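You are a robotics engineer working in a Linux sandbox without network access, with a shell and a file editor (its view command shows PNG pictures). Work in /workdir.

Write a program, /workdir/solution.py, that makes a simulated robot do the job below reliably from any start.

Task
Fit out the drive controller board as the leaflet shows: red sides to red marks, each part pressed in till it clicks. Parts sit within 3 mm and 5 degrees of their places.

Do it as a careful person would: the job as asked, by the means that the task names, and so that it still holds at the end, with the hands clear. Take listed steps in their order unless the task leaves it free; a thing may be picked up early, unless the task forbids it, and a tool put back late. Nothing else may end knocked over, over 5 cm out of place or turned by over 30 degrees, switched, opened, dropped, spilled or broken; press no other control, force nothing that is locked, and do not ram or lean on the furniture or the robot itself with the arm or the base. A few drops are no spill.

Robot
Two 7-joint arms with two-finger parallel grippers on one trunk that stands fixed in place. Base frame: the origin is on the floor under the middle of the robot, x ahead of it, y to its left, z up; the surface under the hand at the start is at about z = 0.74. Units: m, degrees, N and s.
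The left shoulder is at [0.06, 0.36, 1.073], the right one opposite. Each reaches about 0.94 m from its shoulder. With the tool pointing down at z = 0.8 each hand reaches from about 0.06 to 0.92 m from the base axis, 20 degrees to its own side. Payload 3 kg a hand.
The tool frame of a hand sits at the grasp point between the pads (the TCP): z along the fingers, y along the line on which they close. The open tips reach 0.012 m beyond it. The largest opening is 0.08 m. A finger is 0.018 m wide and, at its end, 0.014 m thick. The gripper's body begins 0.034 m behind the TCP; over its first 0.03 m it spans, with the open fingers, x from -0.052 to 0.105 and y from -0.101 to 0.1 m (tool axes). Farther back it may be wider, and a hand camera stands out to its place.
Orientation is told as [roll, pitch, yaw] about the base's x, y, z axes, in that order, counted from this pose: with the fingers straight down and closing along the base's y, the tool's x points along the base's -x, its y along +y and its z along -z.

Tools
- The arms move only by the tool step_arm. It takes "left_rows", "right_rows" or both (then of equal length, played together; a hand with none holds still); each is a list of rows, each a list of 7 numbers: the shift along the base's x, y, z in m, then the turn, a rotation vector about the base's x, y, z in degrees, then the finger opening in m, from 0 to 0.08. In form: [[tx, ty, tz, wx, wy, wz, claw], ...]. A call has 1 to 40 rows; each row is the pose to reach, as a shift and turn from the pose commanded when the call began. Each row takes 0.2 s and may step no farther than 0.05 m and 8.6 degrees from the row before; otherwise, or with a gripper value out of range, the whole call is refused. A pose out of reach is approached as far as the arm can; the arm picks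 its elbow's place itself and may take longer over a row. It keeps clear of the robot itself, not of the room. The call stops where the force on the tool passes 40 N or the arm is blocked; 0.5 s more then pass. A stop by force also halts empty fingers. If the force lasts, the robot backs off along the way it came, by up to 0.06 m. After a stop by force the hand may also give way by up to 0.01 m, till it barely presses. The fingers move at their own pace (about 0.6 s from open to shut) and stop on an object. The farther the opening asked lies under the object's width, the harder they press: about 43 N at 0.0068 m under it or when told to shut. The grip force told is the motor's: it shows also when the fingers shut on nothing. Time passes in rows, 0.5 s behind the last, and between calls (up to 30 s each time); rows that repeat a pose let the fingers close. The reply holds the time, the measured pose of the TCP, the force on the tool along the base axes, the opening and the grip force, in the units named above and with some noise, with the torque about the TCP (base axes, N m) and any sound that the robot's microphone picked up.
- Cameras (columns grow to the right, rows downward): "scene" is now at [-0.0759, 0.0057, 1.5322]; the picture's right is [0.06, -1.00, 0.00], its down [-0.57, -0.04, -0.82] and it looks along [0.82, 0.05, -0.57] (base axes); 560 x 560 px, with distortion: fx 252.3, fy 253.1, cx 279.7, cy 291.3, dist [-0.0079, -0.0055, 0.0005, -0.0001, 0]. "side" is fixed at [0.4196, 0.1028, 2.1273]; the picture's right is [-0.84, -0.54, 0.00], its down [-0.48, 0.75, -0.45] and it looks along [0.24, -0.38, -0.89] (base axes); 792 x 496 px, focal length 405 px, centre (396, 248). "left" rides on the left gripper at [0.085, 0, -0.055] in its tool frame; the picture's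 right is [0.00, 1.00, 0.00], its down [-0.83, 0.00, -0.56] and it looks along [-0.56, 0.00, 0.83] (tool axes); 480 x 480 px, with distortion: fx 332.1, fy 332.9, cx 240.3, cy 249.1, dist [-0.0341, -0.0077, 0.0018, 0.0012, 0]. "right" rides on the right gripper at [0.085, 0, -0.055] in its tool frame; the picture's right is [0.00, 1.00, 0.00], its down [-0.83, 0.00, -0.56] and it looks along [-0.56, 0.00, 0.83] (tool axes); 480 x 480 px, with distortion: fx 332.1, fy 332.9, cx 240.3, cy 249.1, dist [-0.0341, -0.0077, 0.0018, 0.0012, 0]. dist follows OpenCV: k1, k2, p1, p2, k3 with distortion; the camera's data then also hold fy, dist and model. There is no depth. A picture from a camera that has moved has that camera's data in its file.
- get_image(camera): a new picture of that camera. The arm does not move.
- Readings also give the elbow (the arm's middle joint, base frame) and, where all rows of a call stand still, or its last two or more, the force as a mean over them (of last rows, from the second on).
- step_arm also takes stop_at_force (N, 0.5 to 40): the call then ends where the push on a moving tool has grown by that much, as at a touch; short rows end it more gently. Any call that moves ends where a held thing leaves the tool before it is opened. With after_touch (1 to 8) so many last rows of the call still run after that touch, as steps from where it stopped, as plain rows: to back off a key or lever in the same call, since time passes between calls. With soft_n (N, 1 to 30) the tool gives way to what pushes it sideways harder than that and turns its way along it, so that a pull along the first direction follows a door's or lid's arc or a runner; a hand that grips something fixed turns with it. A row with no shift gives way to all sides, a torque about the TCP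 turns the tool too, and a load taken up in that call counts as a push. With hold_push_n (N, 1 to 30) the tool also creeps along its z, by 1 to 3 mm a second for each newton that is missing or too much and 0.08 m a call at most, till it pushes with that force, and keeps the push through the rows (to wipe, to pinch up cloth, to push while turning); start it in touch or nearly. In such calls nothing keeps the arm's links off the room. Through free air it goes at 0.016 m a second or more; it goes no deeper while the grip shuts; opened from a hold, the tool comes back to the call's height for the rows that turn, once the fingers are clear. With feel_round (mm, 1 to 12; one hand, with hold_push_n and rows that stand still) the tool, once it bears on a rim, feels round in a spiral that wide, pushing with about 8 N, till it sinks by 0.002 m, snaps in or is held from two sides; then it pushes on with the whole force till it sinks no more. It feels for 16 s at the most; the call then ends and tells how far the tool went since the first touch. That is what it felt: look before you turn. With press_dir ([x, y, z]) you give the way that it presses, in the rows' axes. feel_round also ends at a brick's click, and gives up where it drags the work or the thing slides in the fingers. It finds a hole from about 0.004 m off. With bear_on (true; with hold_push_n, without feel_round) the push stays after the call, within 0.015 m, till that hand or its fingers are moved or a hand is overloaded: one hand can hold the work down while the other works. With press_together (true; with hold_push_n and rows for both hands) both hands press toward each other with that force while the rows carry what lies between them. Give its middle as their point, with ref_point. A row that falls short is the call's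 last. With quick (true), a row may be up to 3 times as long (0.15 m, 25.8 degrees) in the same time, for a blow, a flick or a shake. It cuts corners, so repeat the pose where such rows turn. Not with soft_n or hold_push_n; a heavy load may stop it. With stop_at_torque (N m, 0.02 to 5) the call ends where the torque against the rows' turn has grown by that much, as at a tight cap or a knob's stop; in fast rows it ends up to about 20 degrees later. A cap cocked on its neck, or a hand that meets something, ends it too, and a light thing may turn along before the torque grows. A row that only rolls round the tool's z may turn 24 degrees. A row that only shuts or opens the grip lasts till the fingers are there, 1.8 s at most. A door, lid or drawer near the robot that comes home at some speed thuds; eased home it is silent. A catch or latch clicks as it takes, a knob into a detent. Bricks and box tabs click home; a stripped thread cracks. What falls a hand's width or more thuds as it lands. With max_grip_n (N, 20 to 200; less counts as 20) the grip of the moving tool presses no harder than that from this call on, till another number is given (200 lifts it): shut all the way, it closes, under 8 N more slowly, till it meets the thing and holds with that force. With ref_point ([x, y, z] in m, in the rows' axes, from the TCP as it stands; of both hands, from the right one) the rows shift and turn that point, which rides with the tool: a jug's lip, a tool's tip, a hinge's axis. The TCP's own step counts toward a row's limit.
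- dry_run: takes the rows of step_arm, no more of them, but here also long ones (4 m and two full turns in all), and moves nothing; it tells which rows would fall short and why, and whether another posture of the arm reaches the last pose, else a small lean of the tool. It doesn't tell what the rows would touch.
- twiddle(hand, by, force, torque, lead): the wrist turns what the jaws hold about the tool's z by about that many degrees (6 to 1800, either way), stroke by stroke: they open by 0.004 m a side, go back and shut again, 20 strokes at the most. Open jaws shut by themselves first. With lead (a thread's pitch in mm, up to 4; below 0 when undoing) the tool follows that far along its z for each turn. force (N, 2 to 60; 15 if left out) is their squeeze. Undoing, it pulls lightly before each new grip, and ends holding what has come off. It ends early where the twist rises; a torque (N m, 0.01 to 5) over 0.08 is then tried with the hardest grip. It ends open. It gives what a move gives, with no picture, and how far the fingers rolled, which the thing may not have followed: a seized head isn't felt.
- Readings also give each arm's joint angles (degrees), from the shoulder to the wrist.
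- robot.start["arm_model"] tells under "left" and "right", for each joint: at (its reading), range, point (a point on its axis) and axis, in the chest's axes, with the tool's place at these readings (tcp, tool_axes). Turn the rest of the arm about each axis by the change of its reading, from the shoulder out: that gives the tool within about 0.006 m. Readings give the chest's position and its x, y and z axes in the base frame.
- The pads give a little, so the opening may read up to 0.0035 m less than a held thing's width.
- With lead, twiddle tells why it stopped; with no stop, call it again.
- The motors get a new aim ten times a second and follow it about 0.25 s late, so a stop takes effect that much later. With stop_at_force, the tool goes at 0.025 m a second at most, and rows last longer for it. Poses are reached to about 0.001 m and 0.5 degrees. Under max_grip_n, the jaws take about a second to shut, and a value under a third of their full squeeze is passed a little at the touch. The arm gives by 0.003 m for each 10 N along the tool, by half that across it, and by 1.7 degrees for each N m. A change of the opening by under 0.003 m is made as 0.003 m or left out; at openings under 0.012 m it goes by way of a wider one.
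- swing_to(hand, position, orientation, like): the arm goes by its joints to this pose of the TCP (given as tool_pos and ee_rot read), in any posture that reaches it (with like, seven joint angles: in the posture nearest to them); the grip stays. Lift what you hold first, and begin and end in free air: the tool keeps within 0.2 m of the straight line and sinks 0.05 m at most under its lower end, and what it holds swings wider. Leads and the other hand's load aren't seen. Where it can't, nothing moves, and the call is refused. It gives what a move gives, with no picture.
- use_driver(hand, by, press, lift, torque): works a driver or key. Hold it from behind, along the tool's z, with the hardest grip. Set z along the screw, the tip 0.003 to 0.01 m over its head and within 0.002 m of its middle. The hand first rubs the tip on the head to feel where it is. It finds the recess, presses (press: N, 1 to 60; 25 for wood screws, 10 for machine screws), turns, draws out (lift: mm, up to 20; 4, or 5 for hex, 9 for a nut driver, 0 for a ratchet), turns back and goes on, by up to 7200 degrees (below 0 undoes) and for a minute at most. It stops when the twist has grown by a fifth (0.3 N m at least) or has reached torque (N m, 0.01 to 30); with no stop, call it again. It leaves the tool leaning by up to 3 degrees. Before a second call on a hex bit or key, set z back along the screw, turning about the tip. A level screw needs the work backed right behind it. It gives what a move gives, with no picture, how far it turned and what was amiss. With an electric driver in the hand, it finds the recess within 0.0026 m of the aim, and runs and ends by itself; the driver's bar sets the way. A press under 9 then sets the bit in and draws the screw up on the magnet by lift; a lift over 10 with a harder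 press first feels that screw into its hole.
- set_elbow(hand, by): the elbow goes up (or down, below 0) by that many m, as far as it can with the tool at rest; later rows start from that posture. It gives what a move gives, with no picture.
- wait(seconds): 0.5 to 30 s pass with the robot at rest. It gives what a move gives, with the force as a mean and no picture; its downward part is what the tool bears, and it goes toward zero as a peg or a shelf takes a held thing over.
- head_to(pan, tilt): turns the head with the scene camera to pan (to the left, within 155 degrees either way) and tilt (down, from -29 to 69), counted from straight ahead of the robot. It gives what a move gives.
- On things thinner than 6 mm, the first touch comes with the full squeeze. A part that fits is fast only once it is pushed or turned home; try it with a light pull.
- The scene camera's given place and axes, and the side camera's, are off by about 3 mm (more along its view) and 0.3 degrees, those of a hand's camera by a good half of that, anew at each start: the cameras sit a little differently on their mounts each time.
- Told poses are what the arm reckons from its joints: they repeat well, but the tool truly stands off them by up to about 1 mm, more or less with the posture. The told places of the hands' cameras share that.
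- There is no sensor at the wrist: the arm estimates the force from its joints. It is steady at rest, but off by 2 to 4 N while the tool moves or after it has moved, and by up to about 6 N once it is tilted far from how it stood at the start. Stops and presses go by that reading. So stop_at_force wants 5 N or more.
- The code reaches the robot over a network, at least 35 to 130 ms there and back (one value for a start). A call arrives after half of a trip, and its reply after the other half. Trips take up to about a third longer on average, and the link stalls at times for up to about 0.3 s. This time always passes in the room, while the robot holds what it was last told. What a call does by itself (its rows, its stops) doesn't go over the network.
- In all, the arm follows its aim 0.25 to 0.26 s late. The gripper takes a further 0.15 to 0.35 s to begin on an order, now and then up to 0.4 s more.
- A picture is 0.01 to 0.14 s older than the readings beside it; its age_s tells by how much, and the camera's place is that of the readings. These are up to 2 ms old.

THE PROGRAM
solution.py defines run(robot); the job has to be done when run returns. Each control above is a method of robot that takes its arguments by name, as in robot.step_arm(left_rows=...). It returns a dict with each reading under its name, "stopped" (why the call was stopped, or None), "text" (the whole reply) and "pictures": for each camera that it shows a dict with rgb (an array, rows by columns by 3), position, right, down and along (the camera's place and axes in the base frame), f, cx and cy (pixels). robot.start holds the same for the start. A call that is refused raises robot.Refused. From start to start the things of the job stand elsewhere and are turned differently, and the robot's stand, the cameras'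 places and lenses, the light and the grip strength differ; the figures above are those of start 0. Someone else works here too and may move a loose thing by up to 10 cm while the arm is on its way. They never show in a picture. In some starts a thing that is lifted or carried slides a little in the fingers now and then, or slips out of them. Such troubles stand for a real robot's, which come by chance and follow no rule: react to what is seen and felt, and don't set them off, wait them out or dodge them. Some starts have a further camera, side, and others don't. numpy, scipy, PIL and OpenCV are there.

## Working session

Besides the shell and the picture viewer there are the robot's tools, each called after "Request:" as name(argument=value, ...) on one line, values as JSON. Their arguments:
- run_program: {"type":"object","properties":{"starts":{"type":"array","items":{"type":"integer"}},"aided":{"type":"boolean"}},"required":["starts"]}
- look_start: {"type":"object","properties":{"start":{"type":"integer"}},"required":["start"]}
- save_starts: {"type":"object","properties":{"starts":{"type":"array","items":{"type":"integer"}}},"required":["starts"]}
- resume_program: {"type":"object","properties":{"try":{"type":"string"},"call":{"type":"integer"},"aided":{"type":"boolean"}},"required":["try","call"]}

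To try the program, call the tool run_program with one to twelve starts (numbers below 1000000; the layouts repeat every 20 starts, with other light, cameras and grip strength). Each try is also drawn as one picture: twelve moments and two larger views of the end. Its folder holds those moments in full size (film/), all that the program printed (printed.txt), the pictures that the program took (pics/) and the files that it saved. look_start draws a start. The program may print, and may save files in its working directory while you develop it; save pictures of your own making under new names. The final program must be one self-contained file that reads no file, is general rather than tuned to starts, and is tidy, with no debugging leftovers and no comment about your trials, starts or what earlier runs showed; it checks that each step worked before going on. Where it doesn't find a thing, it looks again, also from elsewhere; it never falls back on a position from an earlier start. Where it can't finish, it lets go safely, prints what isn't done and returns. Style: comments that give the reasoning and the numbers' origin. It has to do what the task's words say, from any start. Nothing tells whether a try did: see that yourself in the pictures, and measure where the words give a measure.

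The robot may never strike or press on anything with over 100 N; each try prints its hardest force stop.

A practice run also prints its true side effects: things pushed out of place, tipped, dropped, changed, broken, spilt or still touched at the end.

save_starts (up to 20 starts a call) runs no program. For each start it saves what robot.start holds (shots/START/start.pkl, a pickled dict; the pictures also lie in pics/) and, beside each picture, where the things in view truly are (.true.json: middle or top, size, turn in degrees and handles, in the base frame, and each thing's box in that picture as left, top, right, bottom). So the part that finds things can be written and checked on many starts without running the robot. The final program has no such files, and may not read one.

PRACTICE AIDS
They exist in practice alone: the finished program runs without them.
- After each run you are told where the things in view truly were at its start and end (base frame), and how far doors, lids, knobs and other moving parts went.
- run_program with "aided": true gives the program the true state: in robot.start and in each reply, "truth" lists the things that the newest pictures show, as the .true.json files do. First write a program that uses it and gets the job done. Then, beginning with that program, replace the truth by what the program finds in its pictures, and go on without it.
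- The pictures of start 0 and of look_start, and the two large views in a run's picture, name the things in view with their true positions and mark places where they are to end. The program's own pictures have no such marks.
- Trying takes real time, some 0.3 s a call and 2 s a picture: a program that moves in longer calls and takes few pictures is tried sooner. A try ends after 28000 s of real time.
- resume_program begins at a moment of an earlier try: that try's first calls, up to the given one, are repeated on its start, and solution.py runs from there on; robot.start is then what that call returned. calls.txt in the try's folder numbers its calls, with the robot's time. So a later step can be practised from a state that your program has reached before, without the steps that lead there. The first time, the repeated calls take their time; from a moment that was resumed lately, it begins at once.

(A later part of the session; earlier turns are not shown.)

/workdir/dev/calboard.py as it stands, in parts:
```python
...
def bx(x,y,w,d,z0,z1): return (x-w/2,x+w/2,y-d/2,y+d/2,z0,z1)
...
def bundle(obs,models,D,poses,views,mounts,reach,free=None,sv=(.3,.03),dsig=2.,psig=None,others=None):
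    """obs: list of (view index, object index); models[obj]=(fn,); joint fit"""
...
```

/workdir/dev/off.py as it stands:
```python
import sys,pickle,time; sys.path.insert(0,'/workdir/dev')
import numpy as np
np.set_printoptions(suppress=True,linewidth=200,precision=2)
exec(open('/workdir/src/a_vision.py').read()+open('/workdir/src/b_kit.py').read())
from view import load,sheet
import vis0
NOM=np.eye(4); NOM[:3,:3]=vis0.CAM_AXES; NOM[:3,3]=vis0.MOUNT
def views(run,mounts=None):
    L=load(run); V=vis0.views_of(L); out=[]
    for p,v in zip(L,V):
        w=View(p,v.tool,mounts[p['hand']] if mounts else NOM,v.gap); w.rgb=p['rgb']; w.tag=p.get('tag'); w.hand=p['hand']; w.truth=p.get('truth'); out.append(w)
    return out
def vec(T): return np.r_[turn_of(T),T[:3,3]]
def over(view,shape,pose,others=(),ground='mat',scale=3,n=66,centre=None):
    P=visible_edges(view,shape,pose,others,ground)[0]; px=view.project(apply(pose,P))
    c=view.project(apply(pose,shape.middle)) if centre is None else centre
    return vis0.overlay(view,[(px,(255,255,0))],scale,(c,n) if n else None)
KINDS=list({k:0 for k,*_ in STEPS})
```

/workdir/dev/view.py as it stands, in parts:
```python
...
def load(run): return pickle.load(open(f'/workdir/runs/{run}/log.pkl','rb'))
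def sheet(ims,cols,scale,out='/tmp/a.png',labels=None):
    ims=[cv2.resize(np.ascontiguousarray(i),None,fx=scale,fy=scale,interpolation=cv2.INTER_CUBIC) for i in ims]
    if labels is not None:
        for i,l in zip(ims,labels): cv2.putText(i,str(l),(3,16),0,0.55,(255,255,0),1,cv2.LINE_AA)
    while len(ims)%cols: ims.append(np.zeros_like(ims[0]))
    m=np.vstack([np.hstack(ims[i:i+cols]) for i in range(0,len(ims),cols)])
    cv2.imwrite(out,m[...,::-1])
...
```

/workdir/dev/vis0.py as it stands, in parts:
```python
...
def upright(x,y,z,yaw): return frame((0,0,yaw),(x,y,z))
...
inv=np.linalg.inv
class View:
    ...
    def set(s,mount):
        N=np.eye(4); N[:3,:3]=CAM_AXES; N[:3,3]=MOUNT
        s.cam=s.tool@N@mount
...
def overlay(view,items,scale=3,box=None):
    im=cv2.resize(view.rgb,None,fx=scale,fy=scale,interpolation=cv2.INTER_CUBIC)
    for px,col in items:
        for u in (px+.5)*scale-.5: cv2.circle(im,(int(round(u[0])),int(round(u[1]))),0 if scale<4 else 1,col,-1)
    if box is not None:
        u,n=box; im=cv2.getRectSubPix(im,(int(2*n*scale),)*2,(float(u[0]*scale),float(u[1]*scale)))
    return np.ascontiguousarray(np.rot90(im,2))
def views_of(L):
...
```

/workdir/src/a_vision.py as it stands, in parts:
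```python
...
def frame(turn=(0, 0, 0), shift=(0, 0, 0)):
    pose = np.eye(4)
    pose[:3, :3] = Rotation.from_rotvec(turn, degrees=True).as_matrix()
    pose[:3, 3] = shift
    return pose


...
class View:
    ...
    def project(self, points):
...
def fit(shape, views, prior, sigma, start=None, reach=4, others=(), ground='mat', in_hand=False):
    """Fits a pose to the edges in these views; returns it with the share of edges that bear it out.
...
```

```bash
cd /workdir; cat > /tmp/t.py <<'E'
exec(open('/workdir/dev/off.py').read())
_,_,mo,_=pickle.load(open('/workdir/dev/board16.pkl','rb')); M={h:NOM@m for h,m in mo.items()}
V=views('005_start16',M); T={v.tag:v for v in V}
K={k.name:k for k in KINDS}
ims=[];lab=[]
for n,kn,P in (('green','green terminal block',(826.2,229.4,752)),('driver','driver',(761.9,229.5,751)),('radio','radio',(701.7,124.5,751)),('disp','display',(641.7,164.7,751)),('fuse','red fuse',(823.4,-215.1,753)),('relay','relay',(756.7,-235,753)),('knob','knob',(686.7,-300.4,751))):
    k=K[kn]; p=frame((0,0,-90),P); v=T[n+' open']
    p,su=fit(k.shape,[v],p,(2 if k.pad else .1,.1,3,3,3,.3),others=[(k.pad,p)] if k.pad else ())
    H=inv(T[n+' shut'].tool)@p; print(n,vec(p),round(su,2),'in hand',H[:3,3])
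    H[1,3]=0
    for t in ('lifted','over'):
        v=T[n+' '+t]; h,su=fit(k.shape,[v],H,(1,.5,.5,.5,.5,.3),in_hand=True,ground='mat' if t=='lifted' else 'board'); print('   ',t,vec(inv(H)@h),round(su,2))
        if t=='lifted' and n not in('green','fuse','relay'): continue
        ims.append(over(v,k.shape,v.tool@h,scale=4,n=56)); lab.append(n+' '+t)
sheet(ims,4,1,labels=lab)
E
python /tmp/t.py
```

```text
green [  0.51  -0.51 -90.08 826.26 229.62 752.03] 0.76 in hand [-0.31  0.73 23.02]
    lifted [ 0.01  0.02 -0.01 -0.06  0.1   0.06] 0.7
    over [-0.02  0.01 -0.01 -0.02  0.09  0.06] 0.54
driver [  0.    -0.   -89.98 762.04 229.4  751.01] 0.87 in hand [-0.33 -0.19 18.92]
    lifted [-0.08  0.07 -0.06 -0.11  0.07  0.05] 0.91
    over [-0.06  0.06 -0.05 -0.11  0.09  0.05] 0.92
radio [  0.     0.   -90.15 702.7  124.25 751.02] 0.83 in hand [-0.89 -0.42 15.22]
    lifted [ 0.25  0.13 -0.14 -0.18  0.15  0.1 ] 0.89
    over [ 0.19  0.16 -0.15 -0.15  0.12  0.09] 0.9
disp [ -0.     0.   -89.99 643.35 164.08 751.  ] 0.9 in hand [-2.5  -1.03 15.3 ]
    lifted [ 0.04 -0.04  0.02 -0.04  0.01  0.01] 0.92
    over [ 0.03 -0.05  0.03 -0.03  0.02  0.01] 0.88
fuse [  -0.01    0.01  -90.98  823.57 -216.04  753.  ] 0.41 in hand [-0.09 -0.34 23.14]
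    lifted [ 0.   -0.   -0.   -0.01 -0.   -0.  ] 0.0
    over [ 0.01  0.    0.    0.02 -0.   -0.  ] 0.15
relay [  -0.03    0.03  -89.44  756.67 -235.93  753.03] 0.38 in hand [-0.06 -0.65 29.92]
    lifted [-0.01 -0.1  -0.   -0.17  0.01  0.01] 0.14
    over [-0.01 -0.1   0.01 -0.15  0.01  0.01] 0.16
knob [   0.      0.    -90.    688.66 -300.76  751.03] 0.84 in hand [-2.03 -0.45 15.23]
    lifted [-0.04  0.04 -0.    0.1   0.04  0.03] 0.74
    over [0.08 0.04 0.   0.09 0.08 0.07] 0.66
```

View /tmp/a.png

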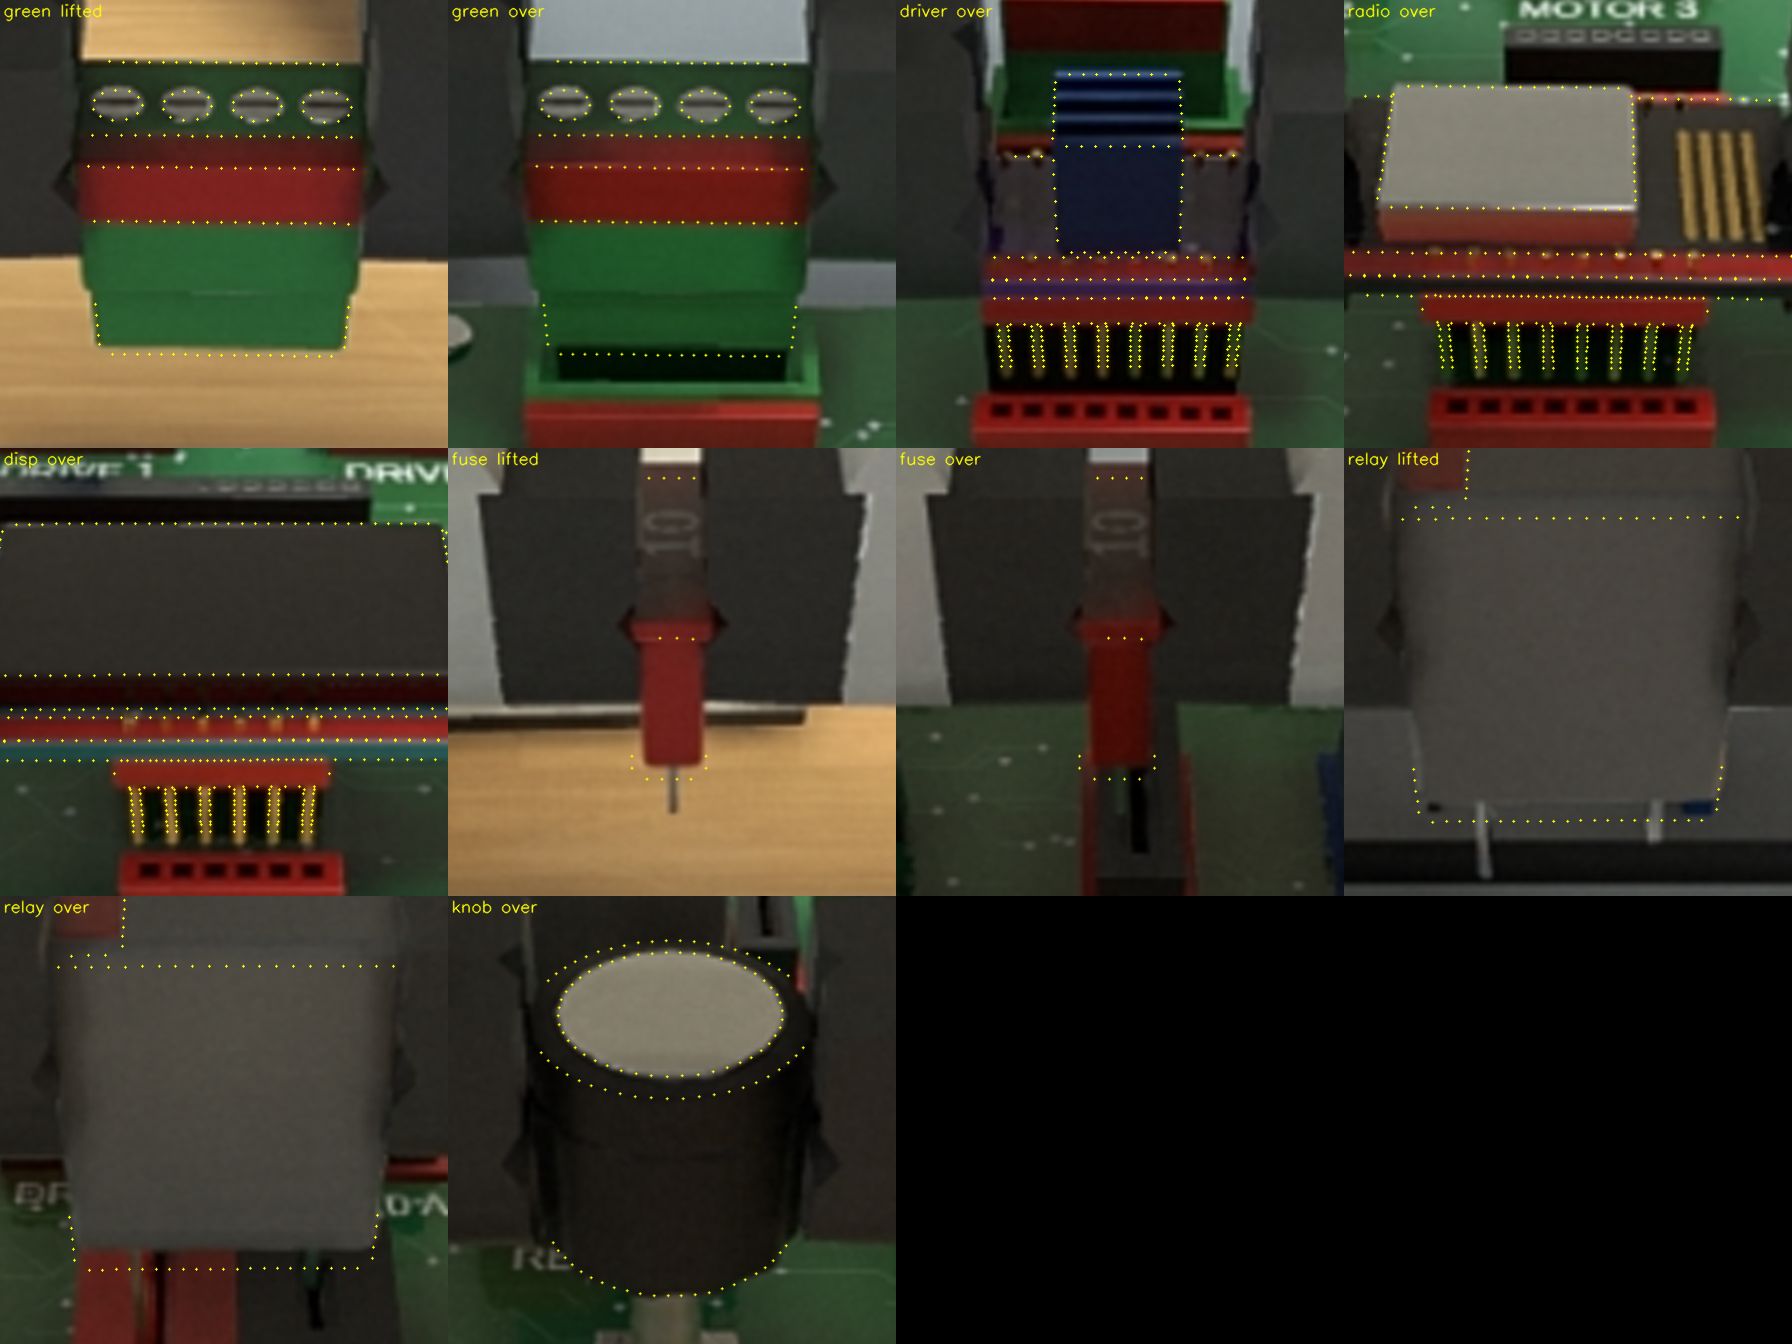

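```bash
cd /workdir; cat > /tmp/t.py <<'E'
exec(open('/workdir/dev/off.py').read())
_,_,mo,_=pickle.load(open('/workdir/dev/board16.pkl','rb')); M={h:NOM@m for h,m in mo.items()}
V=views('005_start16',M); T={v.tag:v for v in V}; W=views('004_start16',M)
K={k.name:k for k in KINDS}
ims=[];lab=[]
def crop(v,P,n=56): return vis0.overlay(v,[],4,(v.project(np.array(P,float)),n))
for i,P in ((33,(823.4,-215,765)),(34,(823.4,-253,765)),(35,(823.4,-215,765)),(38,(823.4,-291,765)),(30,(757,-295,775)),(29,(757,-235,775)),(54,(826,145.5,765)),(55,(826,187.5,765))): ims.append(crop(W[i],P)); lab.append(i)
for t in ('fuse open','relay open','fuse after','green after'):
    v=T[t]; P={'fuse open':(825,-215,765),'relay open':(758,-235,775),'fuse after':(716,-117,778),'green after':(752,35,780)}[t]; ims.append(crop(v,P)); lab.append(t)
sheet(ims,4,1,labels=lab)
E
python /tmp/t.py
```

```text
(no output)
```

View /tmp/a.png

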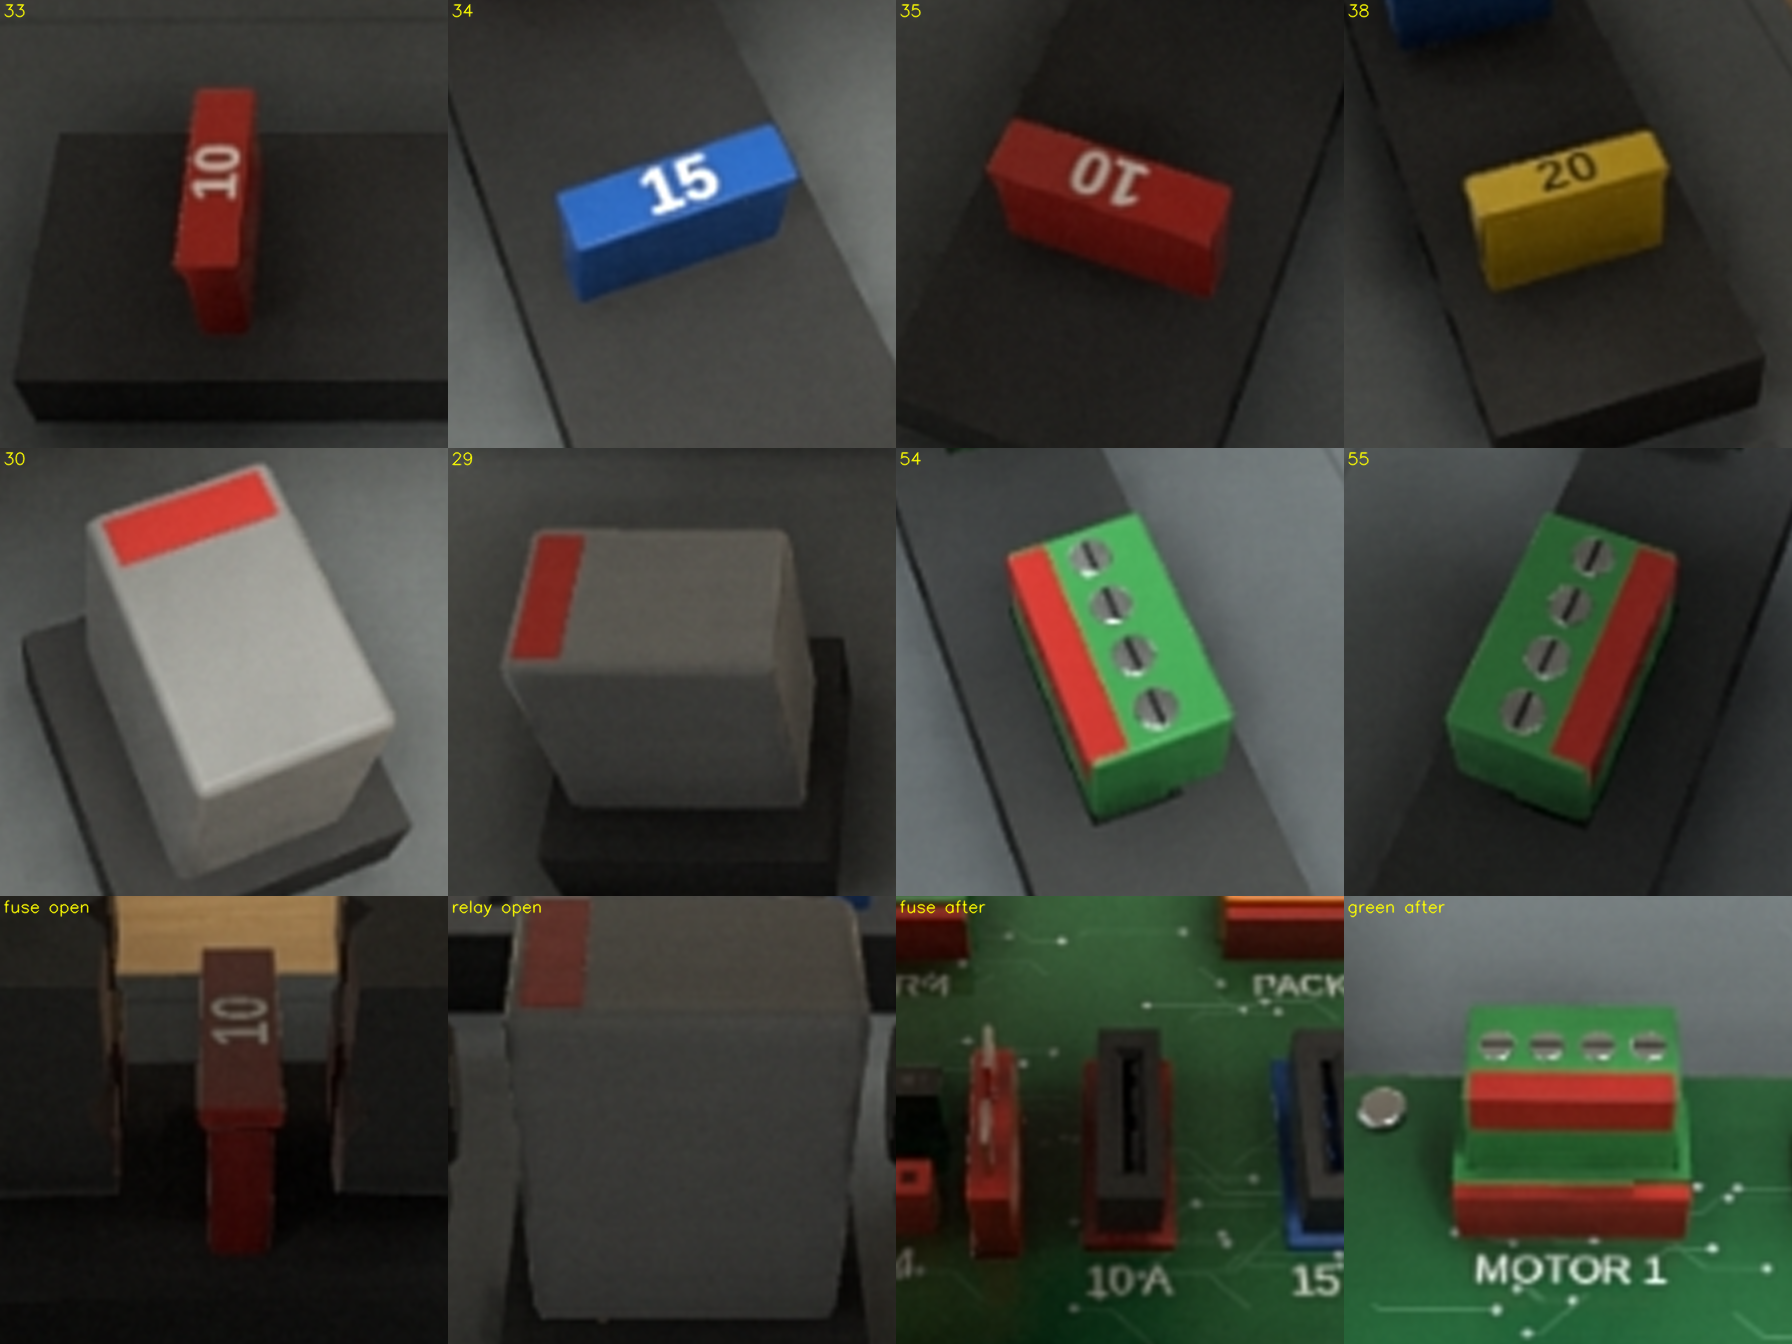

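```bash
cd /workdir; cat > /tmp/t.py <<'E'
import sys; sys.path.insert(0,'/workdir/dev')
from calboard import *
import pickle
G=lambda D:type('g',(),D)
D=dict(fw=5.4,fd=18.8,fz=19.4,fc=18,bw=4.4,bd=17.6,fb=7.6,lw=22.5,ld=15.2,lz=33.8,lb=9.4,lsx=-8.45,lsw=4.1,lsd=12.8)
def fuse(col):
    def f(D): g=G(D); return [(col,bx(0,0,g.fw,g.fd,g.fc,g.fz)),(col,bx(0,0,g.bw,g.bd,g.fb,g.fc)),('black',bx(0,0,30,28,0,g.fb),'mute')]
    return f
def relay(D): g=G(D); return [('grey',bx(0,0,g.lw,g.ld,g.lb,g.lz)),('red',bx(g.lsx,0,g.lsw,g.lsd,g.lz,g.lz+.02)),('black',bx(0,0,29,22,0,g.lb),'mute')]
O=[(fuse(c),823.6,y,753) for c,y in (('red',-215),('blue',-253),('yellow',-291))]+[(relay,757,y,753) for y in (-235,-295)]
V=views_of(load('004_start16'))
_,_,mounts,_=pickle.load(open('/workdir/dev/board16.pkl','rb'))
for v in V: v.tool0=v.tool.copy(); v.dev=np.zeros(6); v.set(mounts[v.hand])
m0={k:v.copy() for k,v in mounts.items()}
poses=[upright(x-.2,y-.2,z,-90) for _,x,y,z in O]; models=[o[0] for o in O]
obs=[(i,o) for i in range(24,40) for o in range(len(O)) if np.linalg.norm(V[i].cam[:3,3]-poses[o][:3,3])<175]
for reach,free in [(4,[]),(4,None),(3,None),(3,None),(2,None),(2,None),(2,None),(2,None)]:
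    r=bundle(obs,models,D,poses,V,mounts,reach,free,psig=[[.1,.1,1,3,3,.01]]*5,dsig=.5,sv=(.1,.02))
    for k in m0: mounts[k]=m0[k].copy()
    for v in V: v.set(mounts[v.hand])
print(r,{k:round(float(v),2) for k,v in D.items()}); print([vec(p) for p in poses])
E
python /tmp/t.py
```

```text
(3212, np.float64(0.289)) {'fw': 5.45, 'fd': 19.24, 'fz': 19.65, 'fc': 19.39, 'bw': 4.2, 'bd': 18.78, 'fb': 7.38, 'lw': 22.4, 'ld': 15.08, 'lz': 34.29, 'lb': 9.52, 'lsx': -8.55, 'lsw': 4.06, 'lsd': 12.98}
[array([   0.01,    0.1 ,  -89.9 ,  823.66, -215.21,  753.  ]), array([   0.08,    0.13,  -89.95,  823.63, -253.22,  753.  ]), array([   0.04,    0.13,  -89.97,  823.67, -291.25,  753.  ]), array([   0.  ,    0.29,  -90.06,  756.71, -235.21,  753.01]), array([   0.36,    0.27,  -90.18,  756.83, -295.13,  752.99])]
```

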